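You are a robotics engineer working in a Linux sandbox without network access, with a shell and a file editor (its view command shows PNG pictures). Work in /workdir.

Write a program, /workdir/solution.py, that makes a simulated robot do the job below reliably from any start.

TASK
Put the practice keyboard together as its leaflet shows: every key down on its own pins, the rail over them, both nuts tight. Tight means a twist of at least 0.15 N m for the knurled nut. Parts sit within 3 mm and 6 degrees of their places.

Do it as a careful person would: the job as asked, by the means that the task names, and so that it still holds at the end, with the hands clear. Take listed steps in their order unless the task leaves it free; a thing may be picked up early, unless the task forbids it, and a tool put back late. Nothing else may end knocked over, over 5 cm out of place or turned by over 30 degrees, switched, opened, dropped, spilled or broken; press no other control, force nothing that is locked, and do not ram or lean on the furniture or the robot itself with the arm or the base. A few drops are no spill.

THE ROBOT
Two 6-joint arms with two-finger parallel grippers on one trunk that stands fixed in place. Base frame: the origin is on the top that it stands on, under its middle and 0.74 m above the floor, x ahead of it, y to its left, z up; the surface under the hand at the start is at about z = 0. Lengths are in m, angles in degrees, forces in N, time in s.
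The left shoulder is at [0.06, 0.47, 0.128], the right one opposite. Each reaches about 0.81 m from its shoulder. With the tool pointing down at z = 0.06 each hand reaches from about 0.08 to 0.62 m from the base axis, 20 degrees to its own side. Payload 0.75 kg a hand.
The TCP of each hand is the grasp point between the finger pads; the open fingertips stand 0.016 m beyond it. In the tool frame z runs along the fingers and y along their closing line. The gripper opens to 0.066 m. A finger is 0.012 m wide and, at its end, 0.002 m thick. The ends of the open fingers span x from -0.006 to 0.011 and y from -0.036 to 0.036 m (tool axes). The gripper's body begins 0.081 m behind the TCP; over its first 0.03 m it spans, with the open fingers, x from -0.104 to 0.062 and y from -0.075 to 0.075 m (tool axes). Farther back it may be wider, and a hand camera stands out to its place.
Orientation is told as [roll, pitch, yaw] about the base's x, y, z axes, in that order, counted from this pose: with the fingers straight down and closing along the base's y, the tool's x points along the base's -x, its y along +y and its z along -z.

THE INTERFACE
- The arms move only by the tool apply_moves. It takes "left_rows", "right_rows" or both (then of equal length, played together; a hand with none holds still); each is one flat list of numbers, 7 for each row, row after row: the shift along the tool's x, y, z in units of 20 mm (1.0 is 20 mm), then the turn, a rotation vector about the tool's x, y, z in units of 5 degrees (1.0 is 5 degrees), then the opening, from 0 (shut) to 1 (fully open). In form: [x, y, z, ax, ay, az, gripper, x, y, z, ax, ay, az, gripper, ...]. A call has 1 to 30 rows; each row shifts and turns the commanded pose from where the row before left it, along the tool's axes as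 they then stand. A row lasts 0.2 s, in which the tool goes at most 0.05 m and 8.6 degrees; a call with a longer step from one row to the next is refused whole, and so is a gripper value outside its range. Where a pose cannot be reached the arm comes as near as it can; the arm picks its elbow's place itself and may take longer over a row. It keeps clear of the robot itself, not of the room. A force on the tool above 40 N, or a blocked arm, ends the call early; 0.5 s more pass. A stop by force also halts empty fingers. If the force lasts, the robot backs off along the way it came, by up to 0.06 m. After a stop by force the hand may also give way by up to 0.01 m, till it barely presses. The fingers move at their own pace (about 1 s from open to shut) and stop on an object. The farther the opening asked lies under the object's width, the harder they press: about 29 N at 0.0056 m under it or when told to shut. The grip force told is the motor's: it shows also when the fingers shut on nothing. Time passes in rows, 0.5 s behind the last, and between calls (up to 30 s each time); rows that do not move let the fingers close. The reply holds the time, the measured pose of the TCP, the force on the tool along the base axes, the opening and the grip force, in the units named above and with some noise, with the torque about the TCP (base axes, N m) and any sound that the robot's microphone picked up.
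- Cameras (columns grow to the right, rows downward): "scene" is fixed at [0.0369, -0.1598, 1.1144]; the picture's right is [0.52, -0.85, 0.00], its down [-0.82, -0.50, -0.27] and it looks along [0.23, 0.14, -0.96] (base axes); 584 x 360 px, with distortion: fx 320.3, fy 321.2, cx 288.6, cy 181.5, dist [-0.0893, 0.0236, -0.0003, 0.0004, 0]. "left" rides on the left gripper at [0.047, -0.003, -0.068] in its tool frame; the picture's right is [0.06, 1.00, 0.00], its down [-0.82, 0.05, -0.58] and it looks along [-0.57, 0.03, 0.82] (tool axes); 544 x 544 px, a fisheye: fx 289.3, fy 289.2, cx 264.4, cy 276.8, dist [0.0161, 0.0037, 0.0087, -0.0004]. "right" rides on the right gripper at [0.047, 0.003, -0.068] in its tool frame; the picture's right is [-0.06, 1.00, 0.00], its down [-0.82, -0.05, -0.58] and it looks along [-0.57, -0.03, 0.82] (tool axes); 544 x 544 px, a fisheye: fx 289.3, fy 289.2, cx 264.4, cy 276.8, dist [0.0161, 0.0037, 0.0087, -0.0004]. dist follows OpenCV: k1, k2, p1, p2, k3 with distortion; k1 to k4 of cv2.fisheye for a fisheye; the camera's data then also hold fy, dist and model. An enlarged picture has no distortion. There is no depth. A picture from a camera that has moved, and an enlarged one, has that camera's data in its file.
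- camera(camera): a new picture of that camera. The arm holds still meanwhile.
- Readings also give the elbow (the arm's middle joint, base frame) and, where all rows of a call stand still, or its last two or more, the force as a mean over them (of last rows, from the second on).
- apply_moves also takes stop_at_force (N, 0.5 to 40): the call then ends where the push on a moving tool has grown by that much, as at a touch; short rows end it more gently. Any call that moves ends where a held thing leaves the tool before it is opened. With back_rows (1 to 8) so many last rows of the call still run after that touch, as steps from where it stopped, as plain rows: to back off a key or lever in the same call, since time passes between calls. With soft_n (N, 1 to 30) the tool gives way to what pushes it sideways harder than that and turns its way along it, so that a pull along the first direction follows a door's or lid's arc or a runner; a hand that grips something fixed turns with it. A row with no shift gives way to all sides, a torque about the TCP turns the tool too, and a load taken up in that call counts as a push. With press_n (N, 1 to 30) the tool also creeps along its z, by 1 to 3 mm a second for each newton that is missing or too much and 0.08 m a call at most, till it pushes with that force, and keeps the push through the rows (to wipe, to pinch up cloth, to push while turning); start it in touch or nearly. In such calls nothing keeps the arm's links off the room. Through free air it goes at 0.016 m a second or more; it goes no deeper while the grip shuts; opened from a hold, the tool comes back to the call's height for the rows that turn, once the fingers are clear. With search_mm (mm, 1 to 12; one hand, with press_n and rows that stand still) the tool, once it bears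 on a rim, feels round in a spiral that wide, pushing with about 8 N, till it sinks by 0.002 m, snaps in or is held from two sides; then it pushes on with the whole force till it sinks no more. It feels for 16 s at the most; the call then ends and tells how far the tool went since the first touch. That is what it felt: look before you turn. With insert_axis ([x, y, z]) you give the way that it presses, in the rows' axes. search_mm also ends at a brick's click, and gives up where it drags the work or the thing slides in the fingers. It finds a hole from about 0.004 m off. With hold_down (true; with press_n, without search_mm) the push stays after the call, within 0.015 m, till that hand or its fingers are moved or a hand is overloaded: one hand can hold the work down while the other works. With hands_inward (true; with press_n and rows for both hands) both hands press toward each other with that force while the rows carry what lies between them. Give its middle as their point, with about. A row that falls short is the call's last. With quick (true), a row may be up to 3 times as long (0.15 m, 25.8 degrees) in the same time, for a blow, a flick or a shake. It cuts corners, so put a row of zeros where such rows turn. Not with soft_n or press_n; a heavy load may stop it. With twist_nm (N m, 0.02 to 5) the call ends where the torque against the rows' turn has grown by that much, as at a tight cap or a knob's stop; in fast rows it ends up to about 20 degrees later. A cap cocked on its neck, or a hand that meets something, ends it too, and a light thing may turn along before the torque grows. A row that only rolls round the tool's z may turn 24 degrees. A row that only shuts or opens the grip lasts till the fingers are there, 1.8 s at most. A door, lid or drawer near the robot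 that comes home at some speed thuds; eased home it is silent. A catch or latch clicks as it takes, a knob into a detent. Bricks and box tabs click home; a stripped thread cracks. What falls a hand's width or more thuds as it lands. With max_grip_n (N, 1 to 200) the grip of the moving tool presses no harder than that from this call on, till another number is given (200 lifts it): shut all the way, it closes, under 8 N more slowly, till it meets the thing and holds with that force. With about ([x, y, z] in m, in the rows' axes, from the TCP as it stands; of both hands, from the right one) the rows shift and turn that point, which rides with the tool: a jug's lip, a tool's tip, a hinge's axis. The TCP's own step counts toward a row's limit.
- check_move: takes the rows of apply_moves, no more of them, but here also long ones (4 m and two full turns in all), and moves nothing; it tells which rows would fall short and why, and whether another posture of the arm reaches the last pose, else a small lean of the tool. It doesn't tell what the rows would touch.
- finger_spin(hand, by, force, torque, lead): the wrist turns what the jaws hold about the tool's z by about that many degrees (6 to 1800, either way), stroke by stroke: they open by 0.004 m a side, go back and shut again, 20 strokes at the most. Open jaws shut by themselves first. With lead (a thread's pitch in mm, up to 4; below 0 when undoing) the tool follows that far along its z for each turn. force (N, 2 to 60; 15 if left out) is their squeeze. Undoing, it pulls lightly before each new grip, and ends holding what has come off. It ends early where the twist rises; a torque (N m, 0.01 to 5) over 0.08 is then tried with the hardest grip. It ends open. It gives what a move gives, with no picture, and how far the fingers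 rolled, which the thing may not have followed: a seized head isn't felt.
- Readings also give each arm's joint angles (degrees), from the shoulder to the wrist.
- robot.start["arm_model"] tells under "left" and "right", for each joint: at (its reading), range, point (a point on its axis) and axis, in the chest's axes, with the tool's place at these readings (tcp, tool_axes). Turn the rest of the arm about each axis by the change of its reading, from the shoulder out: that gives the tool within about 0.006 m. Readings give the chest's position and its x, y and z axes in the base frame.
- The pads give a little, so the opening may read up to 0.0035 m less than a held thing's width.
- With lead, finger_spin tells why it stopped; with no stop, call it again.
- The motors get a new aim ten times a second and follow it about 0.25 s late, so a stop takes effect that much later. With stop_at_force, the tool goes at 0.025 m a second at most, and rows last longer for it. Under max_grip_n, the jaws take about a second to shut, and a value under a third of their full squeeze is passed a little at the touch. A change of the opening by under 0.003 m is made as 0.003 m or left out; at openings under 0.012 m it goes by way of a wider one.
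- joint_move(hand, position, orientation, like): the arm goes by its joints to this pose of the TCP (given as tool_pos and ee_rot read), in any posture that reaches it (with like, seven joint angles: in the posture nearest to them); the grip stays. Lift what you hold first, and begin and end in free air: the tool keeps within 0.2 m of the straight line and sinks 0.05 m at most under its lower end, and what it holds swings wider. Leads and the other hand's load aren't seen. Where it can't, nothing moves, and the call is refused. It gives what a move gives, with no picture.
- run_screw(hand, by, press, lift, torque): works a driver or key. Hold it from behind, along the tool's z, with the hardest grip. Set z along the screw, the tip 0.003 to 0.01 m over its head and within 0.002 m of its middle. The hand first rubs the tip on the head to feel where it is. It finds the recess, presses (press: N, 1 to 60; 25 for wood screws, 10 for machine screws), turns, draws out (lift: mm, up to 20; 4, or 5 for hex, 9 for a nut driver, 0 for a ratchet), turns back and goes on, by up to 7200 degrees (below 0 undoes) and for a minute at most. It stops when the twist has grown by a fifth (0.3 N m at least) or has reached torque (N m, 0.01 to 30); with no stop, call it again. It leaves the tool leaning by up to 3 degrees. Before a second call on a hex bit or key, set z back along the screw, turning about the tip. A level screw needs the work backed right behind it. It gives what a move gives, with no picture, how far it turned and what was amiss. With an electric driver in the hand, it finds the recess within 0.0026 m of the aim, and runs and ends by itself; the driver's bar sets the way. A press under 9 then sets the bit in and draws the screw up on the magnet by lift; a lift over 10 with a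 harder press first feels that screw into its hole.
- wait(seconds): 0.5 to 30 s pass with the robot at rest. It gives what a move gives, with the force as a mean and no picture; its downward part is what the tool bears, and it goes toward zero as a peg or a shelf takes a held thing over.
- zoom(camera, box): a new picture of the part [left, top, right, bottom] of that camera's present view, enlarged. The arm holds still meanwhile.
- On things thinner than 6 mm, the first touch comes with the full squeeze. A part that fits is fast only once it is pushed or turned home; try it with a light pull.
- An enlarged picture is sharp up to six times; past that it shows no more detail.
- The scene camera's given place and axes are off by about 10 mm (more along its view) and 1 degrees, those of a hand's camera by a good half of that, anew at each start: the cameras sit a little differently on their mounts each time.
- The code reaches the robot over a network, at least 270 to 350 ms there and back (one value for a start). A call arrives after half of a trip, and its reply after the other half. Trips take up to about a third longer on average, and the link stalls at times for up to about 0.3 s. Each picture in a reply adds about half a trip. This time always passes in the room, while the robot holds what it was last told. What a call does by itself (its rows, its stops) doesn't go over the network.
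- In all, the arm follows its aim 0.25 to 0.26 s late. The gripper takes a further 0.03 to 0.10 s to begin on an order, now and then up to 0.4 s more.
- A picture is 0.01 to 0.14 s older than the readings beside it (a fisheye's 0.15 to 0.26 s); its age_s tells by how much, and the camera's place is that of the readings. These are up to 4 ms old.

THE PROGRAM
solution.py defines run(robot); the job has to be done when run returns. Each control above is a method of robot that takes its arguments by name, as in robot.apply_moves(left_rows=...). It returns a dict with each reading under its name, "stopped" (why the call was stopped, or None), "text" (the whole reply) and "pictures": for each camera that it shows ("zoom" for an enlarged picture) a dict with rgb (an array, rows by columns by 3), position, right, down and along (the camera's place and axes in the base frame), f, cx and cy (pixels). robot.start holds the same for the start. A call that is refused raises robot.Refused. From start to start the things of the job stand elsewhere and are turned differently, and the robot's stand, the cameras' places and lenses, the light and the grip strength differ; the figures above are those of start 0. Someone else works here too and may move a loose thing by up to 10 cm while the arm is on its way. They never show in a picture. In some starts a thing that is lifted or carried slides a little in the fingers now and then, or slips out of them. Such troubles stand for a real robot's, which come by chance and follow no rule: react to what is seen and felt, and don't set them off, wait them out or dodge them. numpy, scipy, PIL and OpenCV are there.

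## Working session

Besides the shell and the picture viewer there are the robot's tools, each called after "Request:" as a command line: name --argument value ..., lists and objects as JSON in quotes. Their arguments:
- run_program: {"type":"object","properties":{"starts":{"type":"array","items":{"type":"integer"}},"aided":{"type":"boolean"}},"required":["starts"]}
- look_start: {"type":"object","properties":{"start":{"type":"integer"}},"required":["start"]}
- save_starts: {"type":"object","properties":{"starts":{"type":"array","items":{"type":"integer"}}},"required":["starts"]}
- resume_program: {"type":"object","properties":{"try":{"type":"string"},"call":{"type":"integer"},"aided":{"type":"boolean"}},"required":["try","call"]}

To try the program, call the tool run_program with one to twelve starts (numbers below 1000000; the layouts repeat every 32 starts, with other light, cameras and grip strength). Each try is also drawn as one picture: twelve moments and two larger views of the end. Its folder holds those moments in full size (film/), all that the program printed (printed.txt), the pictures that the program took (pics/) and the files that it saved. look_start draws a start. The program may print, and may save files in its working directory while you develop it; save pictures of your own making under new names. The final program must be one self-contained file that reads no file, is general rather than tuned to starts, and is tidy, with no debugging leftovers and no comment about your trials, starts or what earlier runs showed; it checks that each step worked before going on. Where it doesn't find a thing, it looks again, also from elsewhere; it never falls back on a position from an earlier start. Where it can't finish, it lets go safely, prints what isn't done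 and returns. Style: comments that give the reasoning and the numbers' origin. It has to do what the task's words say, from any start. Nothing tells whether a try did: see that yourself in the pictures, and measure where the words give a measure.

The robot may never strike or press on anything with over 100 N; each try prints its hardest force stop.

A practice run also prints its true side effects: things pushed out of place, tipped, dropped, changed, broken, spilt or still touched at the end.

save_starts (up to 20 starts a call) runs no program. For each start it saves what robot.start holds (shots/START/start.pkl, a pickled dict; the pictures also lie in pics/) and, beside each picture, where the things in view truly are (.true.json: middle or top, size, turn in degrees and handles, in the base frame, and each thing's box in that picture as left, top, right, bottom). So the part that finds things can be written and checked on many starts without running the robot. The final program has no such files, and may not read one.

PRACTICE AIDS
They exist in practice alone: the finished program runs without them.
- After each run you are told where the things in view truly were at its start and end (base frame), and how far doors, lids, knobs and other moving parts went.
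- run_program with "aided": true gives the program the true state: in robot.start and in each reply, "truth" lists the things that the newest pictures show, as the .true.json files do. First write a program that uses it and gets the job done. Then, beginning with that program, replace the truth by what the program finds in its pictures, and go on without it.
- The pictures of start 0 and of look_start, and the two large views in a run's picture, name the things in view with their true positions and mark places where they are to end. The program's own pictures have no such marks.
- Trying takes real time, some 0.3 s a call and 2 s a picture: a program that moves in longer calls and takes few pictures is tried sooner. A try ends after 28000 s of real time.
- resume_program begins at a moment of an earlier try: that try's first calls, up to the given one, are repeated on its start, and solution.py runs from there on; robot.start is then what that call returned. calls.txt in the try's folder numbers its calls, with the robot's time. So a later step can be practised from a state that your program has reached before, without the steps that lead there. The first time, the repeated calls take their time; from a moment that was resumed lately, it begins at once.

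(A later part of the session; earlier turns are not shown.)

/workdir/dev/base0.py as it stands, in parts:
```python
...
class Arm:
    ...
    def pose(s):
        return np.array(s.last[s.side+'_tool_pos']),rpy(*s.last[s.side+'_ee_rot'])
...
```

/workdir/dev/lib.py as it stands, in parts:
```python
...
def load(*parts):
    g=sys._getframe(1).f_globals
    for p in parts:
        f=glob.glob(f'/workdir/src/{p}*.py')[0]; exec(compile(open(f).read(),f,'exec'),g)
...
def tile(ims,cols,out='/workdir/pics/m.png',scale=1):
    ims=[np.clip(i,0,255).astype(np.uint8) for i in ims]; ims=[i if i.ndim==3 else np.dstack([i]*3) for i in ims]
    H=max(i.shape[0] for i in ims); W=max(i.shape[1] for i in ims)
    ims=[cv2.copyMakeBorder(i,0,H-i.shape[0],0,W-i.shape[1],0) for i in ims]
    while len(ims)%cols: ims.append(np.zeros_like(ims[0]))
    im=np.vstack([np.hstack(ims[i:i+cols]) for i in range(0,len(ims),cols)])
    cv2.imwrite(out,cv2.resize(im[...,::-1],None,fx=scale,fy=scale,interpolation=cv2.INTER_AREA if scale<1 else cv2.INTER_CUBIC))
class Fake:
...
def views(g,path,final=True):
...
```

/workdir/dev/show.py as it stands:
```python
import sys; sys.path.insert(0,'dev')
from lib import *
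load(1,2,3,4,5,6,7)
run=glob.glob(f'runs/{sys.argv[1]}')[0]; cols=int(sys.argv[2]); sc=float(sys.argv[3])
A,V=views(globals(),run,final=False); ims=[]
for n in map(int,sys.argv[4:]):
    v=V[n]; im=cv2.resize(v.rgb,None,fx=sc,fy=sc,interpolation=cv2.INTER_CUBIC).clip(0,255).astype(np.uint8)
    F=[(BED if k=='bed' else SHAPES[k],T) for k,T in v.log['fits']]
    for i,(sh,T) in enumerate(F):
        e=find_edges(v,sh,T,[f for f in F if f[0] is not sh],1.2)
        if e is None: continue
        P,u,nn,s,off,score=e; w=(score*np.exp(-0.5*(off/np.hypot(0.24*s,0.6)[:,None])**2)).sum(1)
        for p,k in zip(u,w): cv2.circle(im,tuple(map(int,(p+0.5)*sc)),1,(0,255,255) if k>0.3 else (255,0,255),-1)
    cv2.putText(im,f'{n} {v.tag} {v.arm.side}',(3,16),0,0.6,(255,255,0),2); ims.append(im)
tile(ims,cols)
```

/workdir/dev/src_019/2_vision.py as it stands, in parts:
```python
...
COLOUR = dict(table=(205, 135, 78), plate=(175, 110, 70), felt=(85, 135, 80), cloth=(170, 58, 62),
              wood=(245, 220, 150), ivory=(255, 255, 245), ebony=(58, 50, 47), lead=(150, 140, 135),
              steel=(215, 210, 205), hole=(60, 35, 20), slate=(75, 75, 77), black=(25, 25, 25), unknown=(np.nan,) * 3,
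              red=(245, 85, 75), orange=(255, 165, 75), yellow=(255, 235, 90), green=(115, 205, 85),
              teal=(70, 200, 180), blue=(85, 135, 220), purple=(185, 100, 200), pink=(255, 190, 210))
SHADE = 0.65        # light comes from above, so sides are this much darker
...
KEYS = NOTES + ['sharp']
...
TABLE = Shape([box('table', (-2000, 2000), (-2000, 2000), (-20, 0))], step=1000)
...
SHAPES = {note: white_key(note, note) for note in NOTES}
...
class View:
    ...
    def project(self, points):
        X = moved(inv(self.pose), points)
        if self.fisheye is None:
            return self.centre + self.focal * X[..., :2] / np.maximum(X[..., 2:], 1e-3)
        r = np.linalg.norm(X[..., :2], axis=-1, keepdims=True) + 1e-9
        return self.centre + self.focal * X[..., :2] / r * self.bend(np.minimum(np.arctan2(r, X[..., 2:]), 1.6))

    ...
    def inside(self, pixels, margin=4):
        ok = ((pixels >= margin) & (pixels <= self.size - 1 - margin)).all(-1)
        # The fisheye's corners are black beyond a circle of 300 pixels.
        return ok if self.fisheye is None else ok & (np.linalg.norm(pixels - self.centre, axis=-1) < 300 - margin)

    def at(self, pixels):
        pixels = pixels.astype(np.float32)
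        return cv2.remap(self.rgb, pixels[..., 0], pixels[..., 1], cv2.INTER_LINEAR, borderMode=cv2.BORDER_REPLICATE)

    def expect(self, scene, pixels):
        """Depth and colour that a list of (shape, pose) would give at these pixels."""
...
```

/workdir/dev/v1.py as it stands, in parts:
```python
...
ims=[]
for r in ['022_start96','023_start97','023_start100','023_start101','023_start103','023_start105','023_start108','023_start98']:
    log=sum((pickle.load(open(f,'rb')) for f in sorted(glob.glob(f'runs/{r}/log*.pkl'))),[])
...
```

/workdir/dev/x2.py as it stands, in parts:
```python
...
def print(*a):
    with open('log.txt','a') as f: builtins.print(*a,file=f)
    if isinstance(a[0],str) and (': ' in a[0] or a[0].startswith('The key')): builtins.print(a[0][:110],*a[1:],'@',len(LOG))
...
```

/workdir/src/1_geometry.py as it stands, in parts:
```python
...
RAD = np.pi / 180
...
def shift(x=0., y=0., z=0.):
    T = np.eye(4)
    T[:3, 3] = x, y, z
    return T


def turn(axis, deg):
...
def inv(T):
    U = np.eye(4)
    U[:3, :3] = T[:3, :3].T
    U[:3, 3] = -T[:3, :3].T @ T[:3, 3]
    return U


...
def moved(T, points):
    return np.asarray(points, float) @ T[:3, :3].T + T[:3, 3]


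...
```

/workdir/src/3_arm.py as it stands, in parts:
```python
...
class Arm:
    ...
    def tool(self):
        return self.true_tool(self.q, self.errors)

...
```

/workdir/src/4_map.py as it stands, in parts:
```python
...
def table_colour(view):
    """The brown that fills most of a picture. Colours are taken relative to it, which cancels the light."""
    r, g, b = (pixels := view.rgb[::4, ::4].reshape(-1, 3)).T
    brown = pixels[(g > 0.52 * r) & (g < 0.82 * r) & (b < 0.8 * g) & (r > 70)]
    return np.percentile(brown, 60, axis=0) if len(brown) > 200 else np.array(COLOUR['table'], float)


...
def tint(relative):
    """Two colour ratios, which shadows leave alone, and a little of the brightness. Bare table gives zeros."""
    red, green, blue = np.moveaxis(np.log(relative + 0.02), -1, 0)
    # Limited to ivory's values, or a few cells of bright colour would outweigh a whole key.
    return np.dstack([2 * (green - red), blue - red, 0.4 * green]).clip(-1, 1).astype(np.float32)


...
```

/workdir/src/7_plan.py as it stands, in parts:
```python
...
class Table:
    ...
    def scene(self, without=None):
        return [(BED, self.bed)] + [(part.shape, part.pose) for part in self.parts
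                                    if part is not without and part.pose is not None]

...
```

View /workdir/pics/m.png

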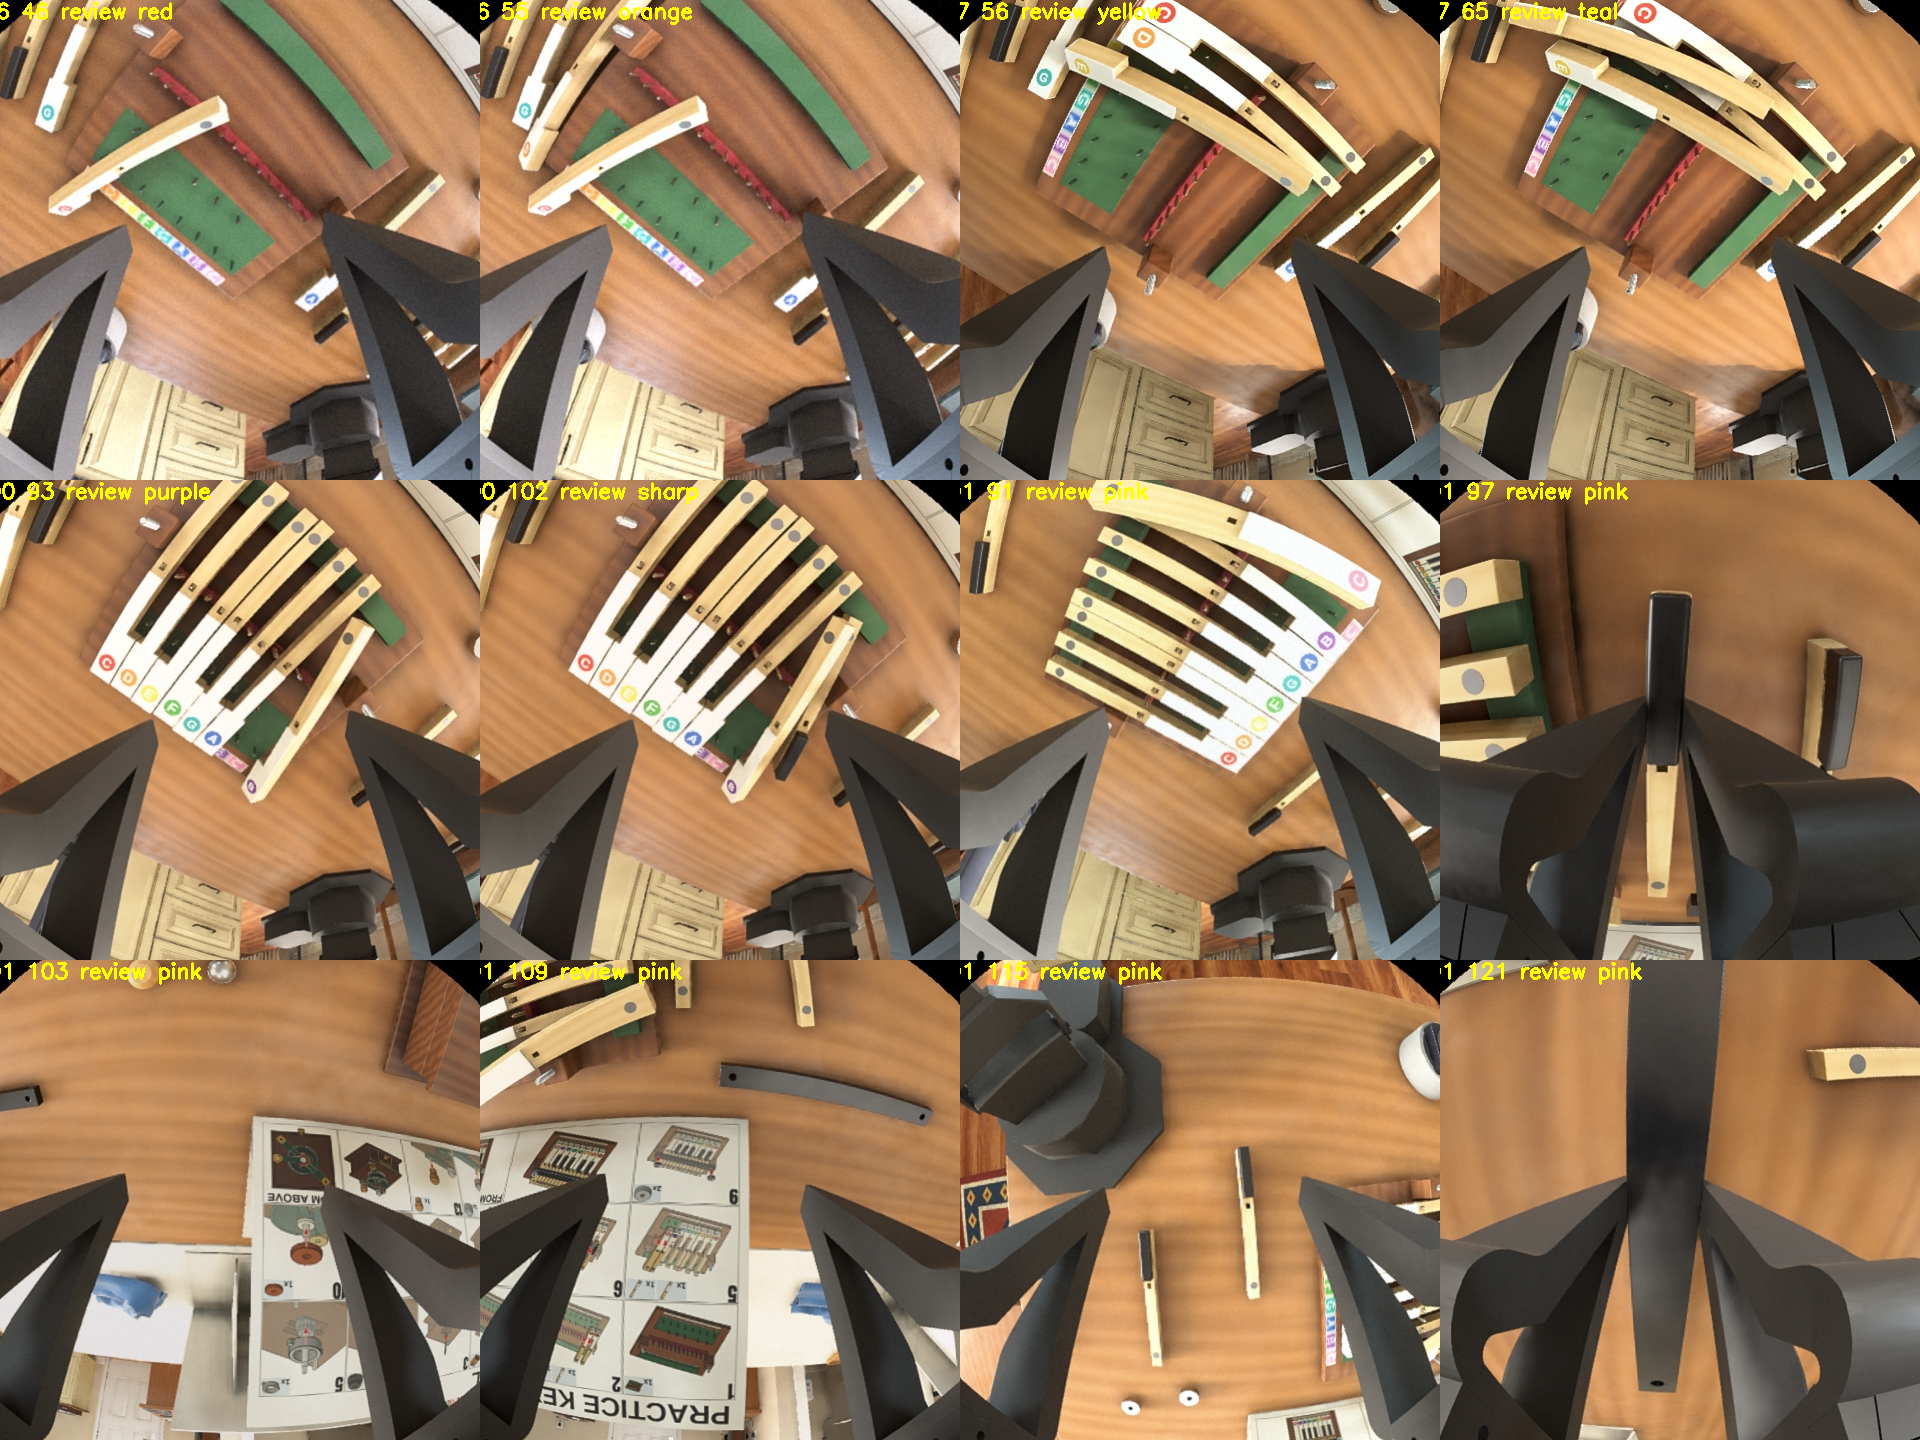

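```bash
cd /workdir; cat >> dev/lib.py <<'E'
def drops(g):
    """(run, first view, state before the review) for every recovery that was logged with states"""
    out=[]
    for r in sorted(glob.glob('/workdir/runs/02[1-9]_start*')+glob.glob('/workdir/runs/0[3-9]*_start*')):
        try: S=pickle.load(open(r+'/states.pkl','rb'))
        except Exception: continue
        out+=[(r,s) for s in S]
    return out
E
cat > dev/v2.py <<'E'
import sys; sys.path.insert(0,'dev')
from lib import *
load(1,2,3,4,5,6,7)
ims=[]
for r,ns in (('023_start107',None),('023_start105',range(170,176)),('023_start98',range(204,210)),('021_start77',None)):
    A,V=views(globals(),'runs/'+r)
    sel=[]
    for v in V:
        K=[k for k in v.log['truth'] or [] if 'nut' in k['name']]
        if K and ((ns is None and K[0]['tilt']>40) or (ns is not None and v.n in ns)): sel.append((v,K[0]))
    print(r,[(v.n,k['centre'],k['tilt']) for v,k in sel][:7])
    sel.sort(key=lambda s:np.linalg.norm(s[0].pose[:3,3]-1000*np.array(s[1]['centre'])))
    for v,k in sel[:6]:
        u=v.project(1000*np.array(k['centre'])); im=cv2.getRectSubPix(v.rgb,(80,80),tuple(map(float,u))); im=cv2.resize(im,None,fx=3,fy=3,interpolation=cv2.INTER_CUBIC)
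        cv2.putText(im,f'{r[-3:]} {v.n}',(3,16),0,0.6,(255,255,0),2); ims.append(im)
    while len(ims)%6: ims.append(0*ims[0])
tile(ims,6,'/workdir/pics/n.png')
E
python3 dev/v2.py; python3 dev/show.py 023_start104 4 0.85 102 103 110 111 120 128 129 131
```

```text
023_start107 [(163, [0.459, -0.556, 0.012], 90), (164, [0.459, -0.556, 0.012], 90), (165, [0.459, -0.556, 0.012], 90), (166, [0.459, -0.556, 0.012], 90), (167, [0.459, -0.556, 0.012], 90), (168, [0.459, -0.556, 0.012], 90), (169, [0.459, -0.556, 0.012], 90)]
023_start105 [(170, [0.214, 0.051, 0.04], 175), (171, [0.214, 0.051, 0.04], 175), (172, [0.214, 0.051, 0.04], 175), (173, [0.214, 0.051, 0.04], 175), (174, [0.214, 0.051, 0.04], 175), (175, [0.214, 0.051, 0.04], 175)]
023_start98 [(204, [0.326, -0.081, 0.068], 0), (205, [0.326, -0.081, 0.068], 0), (206, [0.326, -0.081, 0.068], 0), (207, [0.326, -0.081, 0.068], 0), (208, [0.326, -0.081, 0.068], 0), (209, [0.326, -0.081, 0.068], 0)]
021_start77 [(45, [0.527, -0.317, 0.007], 180), (46, [0.527, -0.317, 0.007], 180), (47, [0.527, -0.317, 0.007], 180), (48, [0.527, -0.317, 0.007], 180), (49, [0.527, -0.317, 0.007], 180), (50, [0.527, -0.317, 0.007], 180), (51, [0.527, -0.317, 0.007], 180)]
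```

View /workdir/pics/n.png

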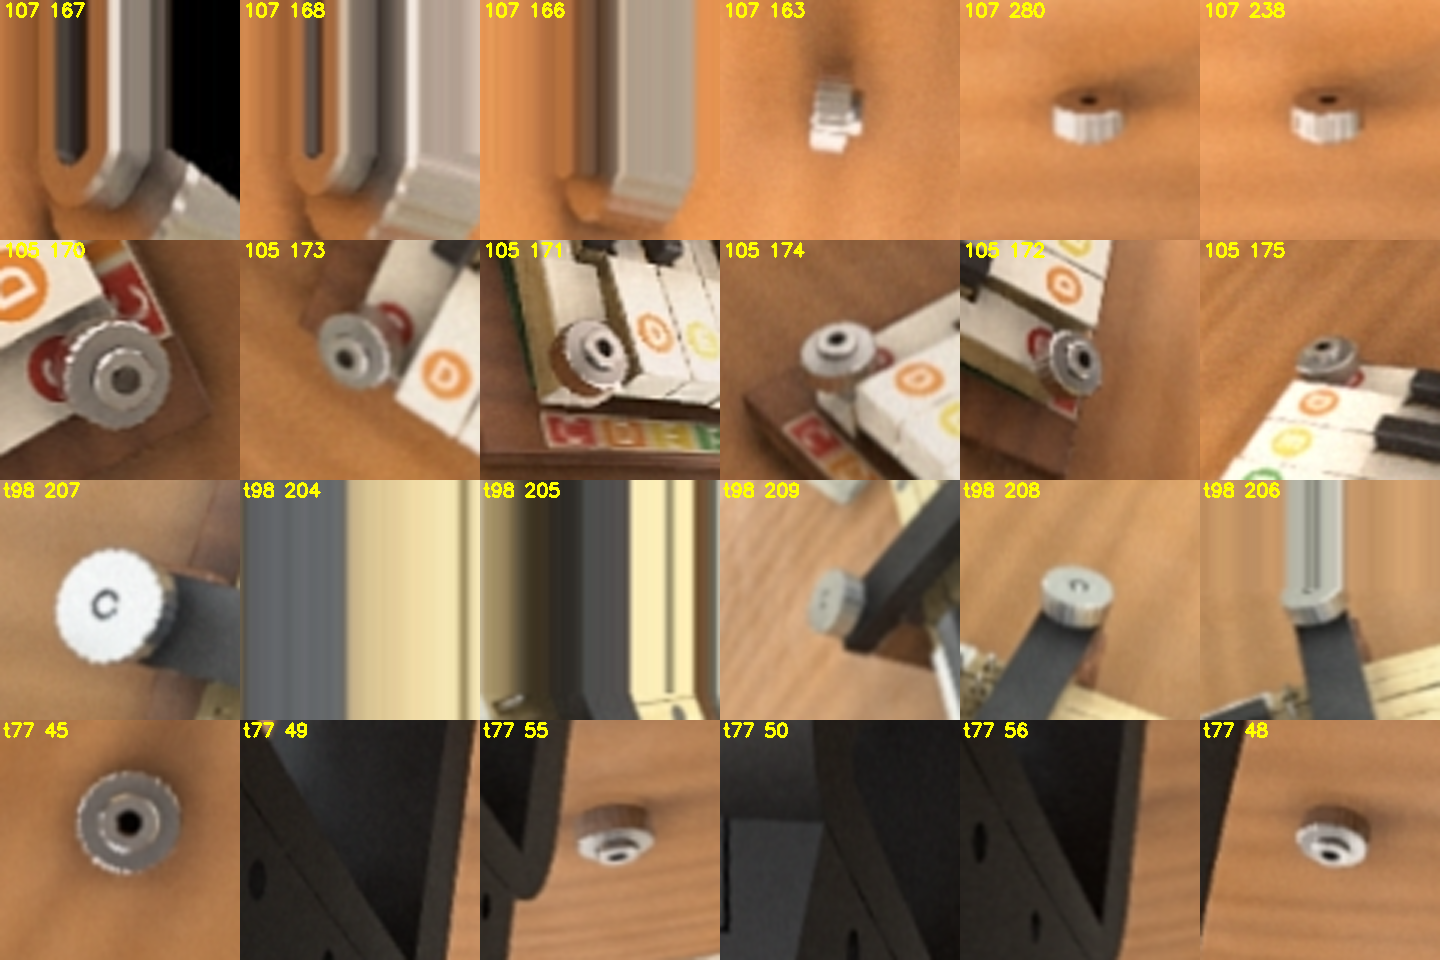

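View /workdir/pics/m.png

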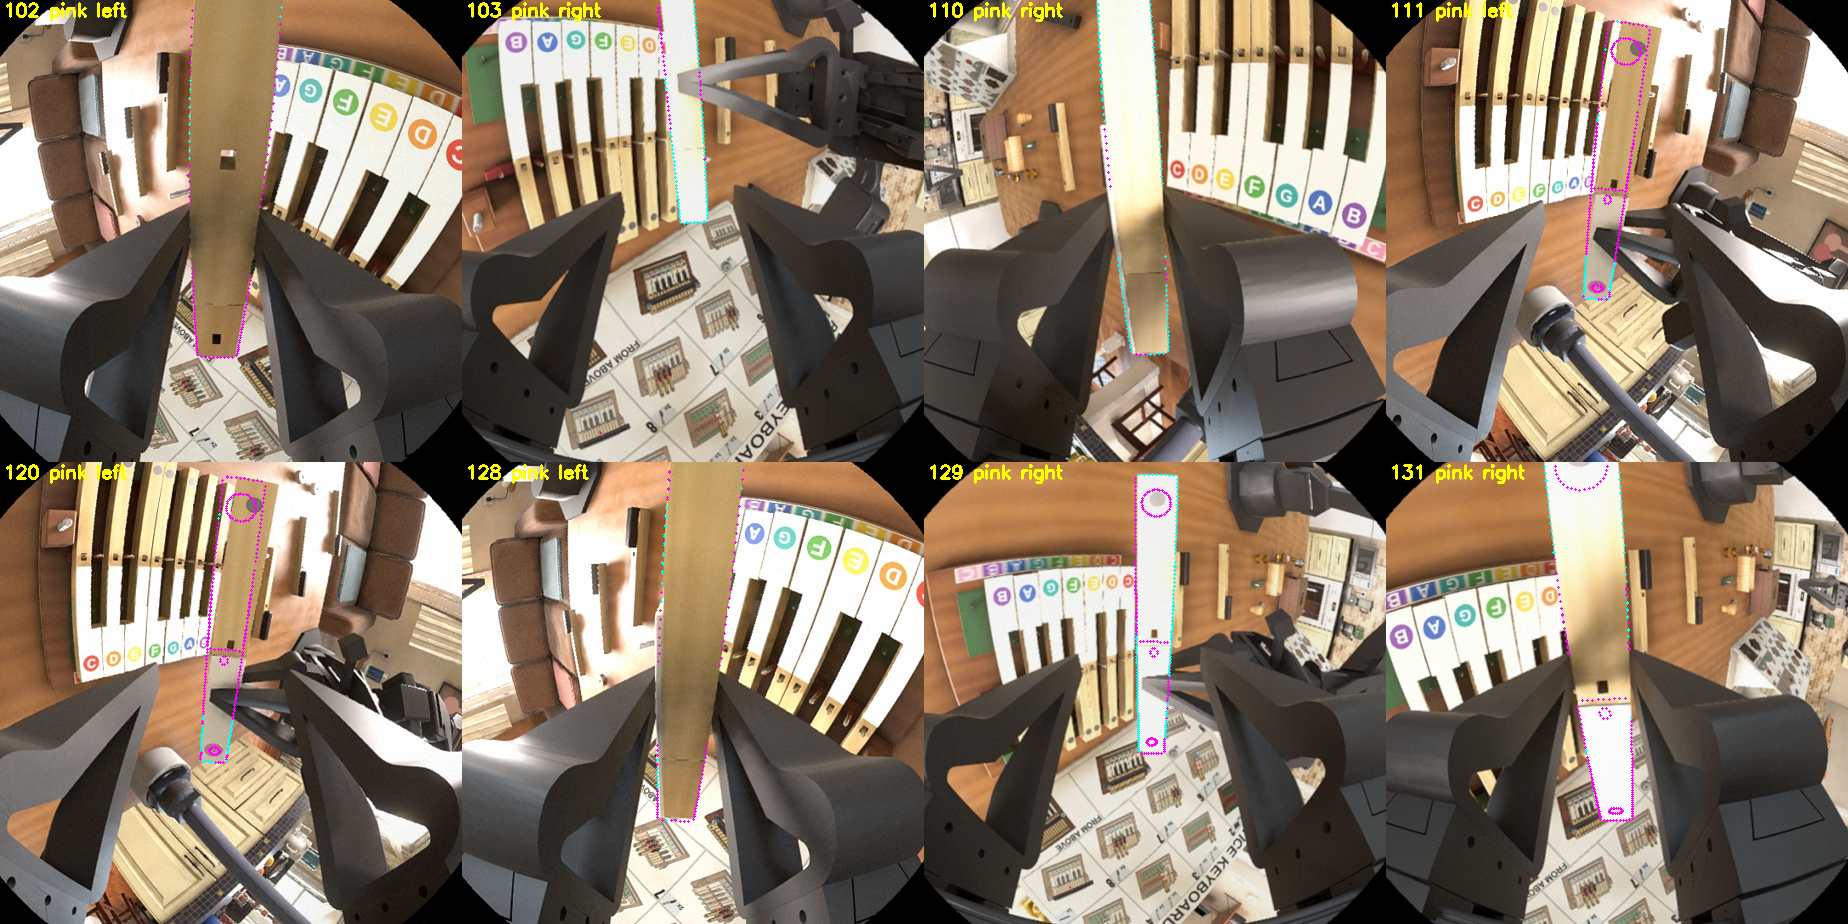

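```bash
cd /workdir; cat > dev/mkset.py <<'E'
# collects review picture groups with the scene and the truth -> dev/set/*.pkl
import sys,os; sys.path.insert(0,'dev')
from lib import *
load(1,2,3,4,5,6,7)
os.makedirs('dev/set',exist_ok=True)
def kind(k):
    n=k['name'].split()[0]
    return n if n in KEYS else 'nut' if 'nut' in k['name'] else 'rail' if 'rail' in k['name'] else None
for r in sys.argv[1:]:
    try: S=pickle.load(open(r+'/states.pkl','rb'))
    except Exception: continue
    A,V=views(globals(),r); last=-9; known=set()
    for s in S:
        n=s['n']
        grp=V[n:n+3]
        if len(grp)<3 or n-last<3 or any(v.log['width']<60 or v.tool[2,3]<135 for v in grp): continue
        more=V[n+3:n+6]
        if len(more)==3 and all(v.tag.startswith('review') and v.log['width']>60 and v.tool[2,3]>135 for v in more): grp+=more
        last=n
        truth=[]
        for v in grp:
            for k in v.log['truth'] or []:
                if kind(k) and not any(k['name']==t['name'] and np.allclose(k['centre'],t['centre'],atol=.003) for t in truth): truth.append(k)
        parts=[]; used=[]
        for kd,T,seat in s['parts']:
            ok=T is not None
            if ok and seat is None:
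                c=moved(T,SHAPES[kd].bounds.mean(0)); K=[k for k in truth if kind(k)==kd]
                m=[k for k in K if np.linalg.norm(1000*np.array(k['centre'])-c)<7 and abs(k['tilt']-np.degrees(np.arccos(np.clip(T[2,2],-1,1))))<10]
                used+=m
                seen=any(v.inside(v.project(c[None]),60)[0] for v in grp)
                ok=bool(m) or (not K or kd in('sharp','nut') and not seen) and c[2]<30 or kd=='nut' and c[2]<20
            elif ok: used+=[k for k in truth if kind(k)==kd and np.linalg.norm(1000*np.array(k['centre'])-moved(T,SHAPES[kd].bounds.mean(0)))<12]
            parts.append((kd,T if ok else None,seat))
        lost=[(kind(k),1000*np.array(k['centre']),k['tilt'],k['yaw']) for k in truth if not any(k is u for u in used) and any(p[0]==kind(k) and p[1] is None for p in parts)]
        key=tuple((l[0],*np.round(l[1]/4)) for l in lost)
        if not lost or key in known: continue
        known.add(key)
        name=f"{r.split('/')[-1].replace('_start','_')}_{n}"
        pickle.dump(dict(start=int(r.split('start')[1]),views=[(v.arm.side,{**v.log['pic'],'rgb':v.rgb.astype(np.uint8)},v.q,v.arm.errors,v.log['width']) for v in grp],bed=s['bed'],feet=s['feet'],parts=parts,lost=lost),open(f'dev/set/{name}.pkl','wb'))
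        print(name,len(grp),[p[0] for p in parts if p[1] is None],[(l[0],int(l[1][2]),l[2]) for l in lost])
E
python3 dev/mkset.py runs/021_* runs/022_* runs/023_* 2>&1 | cut -c1-200
```

```text
021_65_39 3 ['red', 'orange', 'yellow', 'green', 'blue', 'purple', 'sharp', 'sharp', 'rail'] [('red', 9, 0), ('orange', 9, 0), ('sharp', 14, 0), ('yellow', 9, 0), ('green', 9, 0), ('sharp', 14, 0), ('
021_65_45 3 ['red', 'yellow', 'green', 'blue', 'purple', 'sharp', 'sharp', 'sharp', 'rail', 'nut'] [('red', 9, 0), ('sharp', 14, 0), ('yellow', 9, 0), ('green', 9, 0), ('sharp', 14, 0), ('sharp', 14, 
021_65_51 3 ['red', 'yellow', 'green', 'blue', 'purple', 'sharp', 'sharp', 'sharp', 'rail'] [('red', 9, 0), ('sharp', 14, 0), ('yellow', 9, 0), ('green', 9, 0), ('sharp', 14, 0), ('sharp', 6, 90), ('b
021_65_57 3 ['red', 'yellow', 'green', 'blue', 'purple', 'sharp', 'sharp', 'sharp', 'rail'] [('red', 9, 0), ('sharp', 14, 0), ('sharp', 14, 0), ('yellow', 9, 0), ('green', 9, 0), ('sharp', 14, 0), ('b
021_69_38 3 ['orange'] [('orange', 9, 0)]
021_70_39 3 ['red', 'green', 'purple', 'sharp', 'rail'] [('red', 9, 0), ('green', 9, 0), ('sharp', 14, 0), ('purple', 9, 0), ('rail', 6, 0)]
021_70_45 3 ['green', 'purple', 'sharp', 'sharp', 'rail', 'nut'] [('green', 9, 0), ('sharp', 14, 0), ('sharp', 14, 0), ('purple', 9, 0), ('rail', 6, 0)]
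021_70_51 3 ['green', 'purple', 'sharp', 'sharp', 'rail'] [('sharp', 14, 0), ('green', 9, 0), ('sharp', 14, 0), ('purple', 9, 0), ('rail', 6, 0)]
021_70_57 3 ['green', 'teal', 'purple', 'sharp', 'rail'] [('green', 9, 0), ('sharp', 14, 0), ('teal', 9, 0), ('purple', 9, 0), ('rail', 6, 0)]
021_75_39 3 ['red', 'sharp'] [('red', 9, 0), ('sharp', 6, 90)]
021_75_50 3 ['sharp'] [('sharp', 14, 0)]
021_75_56 3 ['yellow', 'pink'] [('yellow', 9, 179), ('pink', 9, 0)]
021_77_39 3 ['purple', 'rail'] [('purple', 9, 0), ('rail', 6, 0)]
021_77_45 3 ['rail', 'nut'] [('rail', 6, 0), ('nut', 7, 180)]
021_77_51 3 ['sharp', 'rail'] [('sharp', 6, 90), ('rail', 6, 0)]
021_77_57 3 ['red', 'sharp', 'rail'] [('red', 9, 0), ('sharp', 6, 90), ('rail', 6, 0)]
021_79_39 3 ['pink'] [('pink', 9, 0)]
021_79_51 3 ['sharp'] [('sharp', 14, 0)]
021_79_57 3 ['orange'] [('orange', 9, 0)]
021_80_39 3 ['green'] [('green', 9, 0)]
021_80_51 3 ['sharp'] [('sharp', 6, 90)]
021_80_57 3 ['green'] [('green', 9, 0)]
021_81_39 3 ['yellow'] [('yellow', 9, 0)]
021_82_39 3 ['green'] [('green', 9, 0)]
021_82_51 3 ['sharp'] [('sharp', 14, 0)]
021_82_57 3 ['orange'] [('orange', 10, 90)]
021_82_62 3 ['rail'] [('rail', 6, 0)]
021_87_39 3 ['pink', 'rail'] [('pink', 9, 0), ('rail', 6, 0)]
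021_87_45 3 ['sharp', 'rail', 'nut'] [('sharp', 14, 0), ('rail', 6, 0), ('nut', 7, 0)]
021_87_51 3 ['sharp', 'rail'] [('sharp', 6, 90), ('rail', 6, 0)]
021_87_57 3 ['purple', 'rail'] [('purple', 9, 0), ('rail', 6, 0)]
021_93_39 3 ['teal'] [('teal', 9, 0)]
021_93_45 3 ['nut'] [('nut', 7, 0)]
021_93_51 3 ['sharp'] [('sharp', 14, 0)]
021_93_57 3 ['blue'] [('blue', 9, 0)]
021_94_39 3 ['red', 'green', 'blue', 'purple', 'sharp', 'sharp', 'sharp', 'rail'] [('red', 9, 0), ('sharp', 14, 0), ('green', 9, 0), ('sharp', 14, 0), ('blue', 9, 0), ('sharp', 14, 0), ('purple', 9, 0
021_94_45 3 ['red', 'green', 'blue', 'purple', 'sharp', 'sharp', 'sharp', 'rail', 'nut'] [('red', 9, 0), ('sharp', 14, 0), ('green', 9, 0), ('sharp', 14, 0), ('blue', 9, 0), ('sharp', 14, 0), ('purple
021_94_51 3 ['red', 'green', 'blue', 'purple', 'sharp', 'sharp', 'sharp', 'rail'] [('red', 9, 0), ('sharp', 14, 0), ('green', 9, 0), ('sharp', 14, 0), ('blue', 9, 0), ('sharp', 6, 90), ('purple', 9, 0
021_94_57 3 ['red', 'yellow', 'green', 'blue', 'purple', 'sharp', 'sharp', 'rail'] [('red', 9, 0), ('sharp', 14, 0), ('yellow', 9, 0), ('green', 9, 0), ('sharp', 14, 0), ('blue', 9, 0), ('sharp', 6, 9
022_96_43 6 ['red', 'orange', 'yellow', 'rail'] [('red', 33, 47), ('orange', 9, 0), ('yellow', 9, 0), ('rail', 6, 0)]
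022_96_52 6 ['red', 'orange', 'yellow', 'rail'] [('red', 33, 47), ('orange', 13, 36), ('yellow', 9, 0), ('rail', 6, 0)]
023_100_63 3 ['green'] [('green', 9, 0)]
023_100_90 6 ['purple'] [('purple', 42, 53)]
023_100_99 6 ['purple', 'sharp'] [('sharp', 38, 0), ('purple', 42, 51)]
023_101_88 6 ['pink'] [('pink', 55, 20)]
023_102_39 3 ['red', 'green', 'purple', 'sharp'] [('red', 25, 6), ('sharp', 6, 90), ('green', 9, 0), ('sharp', 14, 0), ('purple', 9, 0)]
023_103_145 6 ['sharp'] [('sharp', 55, 73)]
023_104_96 3 ['pink', 'sharp', 'sharp', 'sharp', 'sharp', 'sharp', 'rail'] [('sharp', 14, 0), ('sharp', 14, 0), ('sharp', 14, 0), ('sharp', 14, 0), ('sharp', 14, 0), ('pink', 9, 179), ('rail', 6, 0)]
023_105_65 3 ['purple', 'sharp', 'sharp'] [('sharp', 14, 0), ('sharp', 14, 0), ('purple', 9, 0)]
023_105_170 6 ['nut'] [('nut', 40, 175)]
023_107_45 3 ['orange'] [('orange', 9, 0)]
023_107_151 3 ['rail'] [('rail', 6, 0)]
023_107_185 3 ['nut'] [('nut', 12, 90)]
023_108_38 3 ['red'] [('red', 9, 0)]
023_108_91 6 ['blue'] [('blue', 45, 83)]
023_108_100 6 ['blue', 'purple'] [('blue', 45, 83), ('purple', 42, 11)]
023_124_127 3 ['sharp'] [('sharp', 14, 0)]
023_97_53 6 ['yellow', 'green', 'blue', 'purple', 'sharp', 'sharp', 'sharp', 'sharp', 'rail'] [('sharp', 14, 0), ('yellow', 47, 48), ('green', 9, 0), ('sharp', 14, 0), ('sharp', 14, 0), ('blue', 9, 0)
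023_97_62 6 ['yellow', 'green', 'teal', 'blue', 'purple', 'sharp', 'sharp', 'sharp', 'sharp', 'rail'] [('sharp', 14, 0), ('yellow', 47, 50), ('green', 9, 0), ('sharp', 14, 0), ('teal', 43, 92), ('shar
023_98_45 3 ['orange'] [('orange', 9, 0)]
023_98_164 3 ['nut'] [('nut', 74, 0)]
```

```bash
cd /workdir; sed -i 's/np.linalg.norm(1000\*np.array(k\[.centre.\])-c)<7 and/np.linalg.norm(1000*np.array(k["centre"])-c)<16 and/' dev/mkset.py; rm -rf dev/set; python3 dev/mkset.py runs/021_* runs/022_* runs/023_* > /tmp/set.txt 2>&1; wc -l /tmp/set.txt; awk 'length>130' /tmp/set.txt | cut -c1-150
cat > dev/h0.py <<'E'
import sys; sys.path.insert(0,'/workdir/dev')
from lib import *
def case(g,name):
    c=pickle.load(open(f'/workdir/dev/set/{name}.pkl','rb'))
    class R: start=Fake(c['start']).start
    job=g['Job'](R); A={a.side:a for a in job.arms}; V=[]
    for side,pic,q,e,w in c['views']:
        A[side].errors=e; A[side].width=w; v=g['View'](pic,A[side],q); v.n=len(V); v.log={'fits':[]}; V.append(v)
    job.bed=c['bed']; job.feet=c['feet']
    for p,(k,T,seat) in zip(job.parts,c['parts']): p.pose,p.seat=T,seat
    return job,V,c['lost']
NAMES=sorted(f.split('/')[-1][:-4] for f in glob.glob('/workdir/dev/set/*.pkl'))
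E
cat > dev/hunt.py <<'E'

def unexplained(view, scene, palette):
    """For every second pixel: how much better one of these colours suits it than the known scene's, and that scene's depth."""
    pixels = np.stack(np.meshgrid(*[np.arange(0., n, 2) for n in view.size]), -1)
    depth, colour = view.expect(scene + [(TABLE, np.eye(4))], pixels.reshape(-1, 2))
    seen = tint(view.at(pixels) / table_colour(view))
    known = tint(np.nan_to_num(colour / COLOUR['table'], nan=1).reshape(seen.shape))
    # The known scene may be off by a few pixels.
    misfit = np.min([np.linalg.norm(seen - np.roll(known, offset, (0, 1)), axis=2) for offset in product((-1, 0, 1), repeat=2)], 0)
    own = np.linalg.norm(seen[:, :, None] - tint(np.array([palette]) / COLOUR['table']), axis=3).min(2)
    return cv2.GaussianBlur(np.clip(misfit - own, -0.3, 0.3) / 0.3, (0, 0), 1.5), depth.reshape(misfit.shape)


def hunt(views, scene, shape, count):
    random = np.random.default_rng(0)
    size = np.diff(shape.bounds, axis=0)[0]
    palette = np.array([COLOUR[name] for name in {part[0] for part in shape.parts} & {'wood', 'ivory', 'ebony', 'slate', 'steel'}])
    maps = [unexplained(view, scene, np.r_[palette, SHADE * palette]) for view in views]

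    def evidence(points):
        total, seen = 0, 0
        for view, (gain, depth) in zip(views, maps):
            pixels = view.project(points)
            column, row = np.moveaxis(np.clip(pixels / 2, 0, view.size // 2 - 1).round().astype(int), -1, 0)
            distance = np.linalg.norm(points - view.pose[:3, 3], axis=-1)
            shows = view.inside(pixels) & (distance < np.minimum(depth[row, column], 450))
            total, seen = total + shows * gain[row, column], seen + shows
        return total / np.maximum(seen, 3)

    seeds = []
    for view, (gain, _) in zip(views, maps):
        pixels = 2. * np.argwhere(gain > 0.3)[:, ::-1]
        if len(pixels):
            rays = view.rays(random.choice(pixels, 20000))
            seeds.append(view.pose[:3, 3] + rays * ((random.uniform(4, 80, len(rays)) - view.pose[2, 3]) / rays[:, 2])[:, None])
    seeds = np.vstack(seeds)
    seeds = seeds[evidence(seeds) > 0.3]
    steps = np.linspace(-0.45, 0.45, 21)[:, None] * size[1]
    found = []
    while len(found) < count and len(seeds) > 1:
        middle, other = random.choice(seeds, (2, 5000))
        way = other - middle + random.normal(0, 1, middle.shape)
        middle = (middle + other) / 2 if size[1] > 50 else middle
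        for spread in (6, 4, 3, 2, 1, 1):
            way /= np.linalg.norm(way, axis=1, keepdims=True)
            line = middle[:, None] + steps * way[:, None]
            flank = 24 * np.cross(way, [0, 0, 1])[:, None]
            score = (evidence(line) - 0.5 * np.maximum(evidence(line + flank), 0) - 0.5 * np.maximum(evidence(line - flank), 0)).mean(1)
            score -= (line[..., 2].min(1) < 3) + (abs(way[:, 2]) > 0.5)
            for _, T in found:
                score -= (np.linalg.norm(moved(inv(T), line)[..., ::2], axis=-1) < 10).mean(1)
            best = np.argsort(-score)[:40]
            top = score[best[0]], middle[best[0]], way[best[0]]
            middle, way = np.repeat(middle[best], 25, 0), np.repeat(way[best], 25, 0)
            middle = middle + spread * (random.normal(0, 0.6, middle.shape) + way * random.normal(0, size[1] / 60, (len(way), 1)))
            way = way + random.normal(0, spread / size[1], way.shape)
        s, m, w = top
        T = shift(*m) @ turn('z', np.arctan2(-w[0], w[1]) / RAD) @ turn('x', np.arcsin(w[2]) / RAD)
        found.append((s, T))
        local = moved(inv(T), seeds)
        seeds = seeds[(np.linalg.norm(local[:, ::2], axis=1) > 18) | (abs(local[:, 1]) > size[1] / 2 + 10)]
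    return found
E
cat > dev/h1.py <<'E'
import sys; sys.path.insert(0,'/workdir/dev')
from h0 import *
load(1,2,3,4,5,6,7,8); exec(open('dev/hunt.py').read())
for name in [n for n in NAMES if any(a in n for a in sys.argv[1:])]:
    job,V,lost=case(globals(),name); out=[]; t0=time.time()
    for kind,c,tilt,yaw in lost[:2]:
        F=hunt(V[:3],job.scene(),SHAPES[kind],3)
        d=[moved(inv(T),c) for s,T in F]; 
        if not d: out.append(f'{kind} NONE'); continue
        i=int(np.argmin([np.linalg.norm(x*[1,.3,1]) for x in d]))
        out.append(f'{kind} z{c[2]:.0f} t{tilt} #{i} {np.round(d[i]).astype(int)} {[round(float(s),2) for s,_ in F]}')
    print(name,' | '.join(out),'%.0fs'%(time.time()-t0))
E
python3 dev/h1.py 022 023
```

```text
59 /tmp/set.txt
022_96_43 red z33 t47 #0 [  0 -13  -1] [0.74, 0.65, 0.43] 2s
022_96_52 red z33 t47 #0 [ 0 -9 -5] [0.67, 0.55, 0.59] | orange z13 t36 #1 [ 3 12 -3] [0.67, 0.55, 0.59] 4s
023_100_63 green z9 t0 #0 [-5 -9 -5] [0.81, 0.34, 0.32] 2s
023_100_90 purple z42 t53 #0 [  3 -12   0] [0.89, 0.81, 0.67] 2s
023_100_99 sharp z38 t0 #0 [-18 -64 -12] [0.81, 0.54, 0.53] | purple z42 t51 #0 [-2  7 -2] [0.78, 0.55, 0.5] 4s
023_101_88 pink z55 t20 #1 [-2  6 -2] [0.9, 0.82, 0.67] 2s
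023_102_39 red z25 t6 #0 [  1  10 -11] [0.69, 0.57, 0.37] | sharp z6 t90 #1 [ 2 -5 -5] [0.75, 0.71, 0.4] 4s
023_103_145 sharp z55 t73 #0 [169 -51 -47] [0.5, 0.46, 0.36] 2s
023_104_96 pink z9 t179 #0 [  9   6 -10] [0.98, 0.93, 0.83] 2s
023_105_170 nut z40 t175 #2 [-165   53    4] [0.65, 0.6, 0.59] 2s
023_107_151 rail z6 t0 #0 [ 4  7 -4] [0.92, 0.29, 0.82] 2s
023_107_185 nut z12 t90 #0 [  327 -1096  -123] [1.0, 1.0, 1.0] 2s
023_107_45 orange z9 t0 #0 [ 0 13 -4] [0.8, 0.52, 0.36] 2s
023_108_100 blue z45 t83 #1 [ -1 -13  -2] [0.83, 0.78, 0.67] | purple z42 t11 #2 [  5 -11  -6] [0.83, 0.78, 0.67] 4s
023_108_38 red z9 t0 #0 [ 2 -4 -3] [0.89, 0.5, 0.42] 2s
023_108_91 blue z45 t83 #0 [-2 10  3] [0.94, 0.88, 0.58] 2s
023_124_127 sharp z14 t0 #0 [ 2  3 -2] [0.67, 0.59, 0.61] 2s
023_97_53 yellow z47 t48 #1 [ -3 -11  -2] [0.87, 0.82, 0.75] 2s
023_97_62 yellow z47 t50 #0 [  2 -23   6] [0.8, 0.69, 0.76] | teal z43 t92 #1 [ -6 -15  -3] [0.8, 0.69, 0.76] 3s
023_98_164 nut z74 t0 #2 [-15  84  50] [0.96, 0.94, 0.93] 2s
023_98_45 orange z9 t0 #1 [-2  0 -7] [0.46, 0.68, 0.41] 2s
```

```bash
cd /workdir; cat > dev/h2.py <<'E'
import sys; sys.path.insert(0,'/workdir/dev')
from h0 import *
load(1,2,3,4,5,6,7,8); exec(open('dev/hunt.py').read())
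ims=[]
for name in sys.argv[1:]:
    job,V,lost=case(globals(),name); kind,c=lost[0][:2]; shape=SHAPES[kind]
    palette = np.array([COLOUR[name] for name in {part[0] for part in shape.parts} & {'wood', 'ivory', 'ebony', 'slate', 'steel'}])
    F=hunt(V[:3],job.scene(),shape,3)
    for v in V[:3]:
        g,_=unexplained(v,job.scene(),np.r_[palette,SHADE*palette]); a=cv2.resize(v.rgb,(320,320),interpolation=cv2.INTER_AREA); g=cv2.resize(g,(320,320))
        b=np.dstack([np.clip(g,0,1)*255,np.clip(g,0,1)*255,np.clip(-g,0,1)*120]).astype(np.uint8).copy()
        L=shape.bounds[1,1]-shape.bounds[0,1]
        for (s,T),col in zip(F,((255,0,0),(0,255,0),(0,255,255))): cv2.polylines(b,[(v.project(moved(T,[(0,y,0) for y in np.linspace(-L/2,L/2,9)]))*320/544).astype(np.int32)],False,col,2)
        cv2.circle(a,tuple((v.project(c)*320/544).astype(int).tolist()),5,(255,0,255),1)
        ims+=[a,b]
tile(ims,6)
E
python3 dev/h2.py 023_101_88 023_103_145 023_105_170 023_100_99
```

```text
(no output)
```

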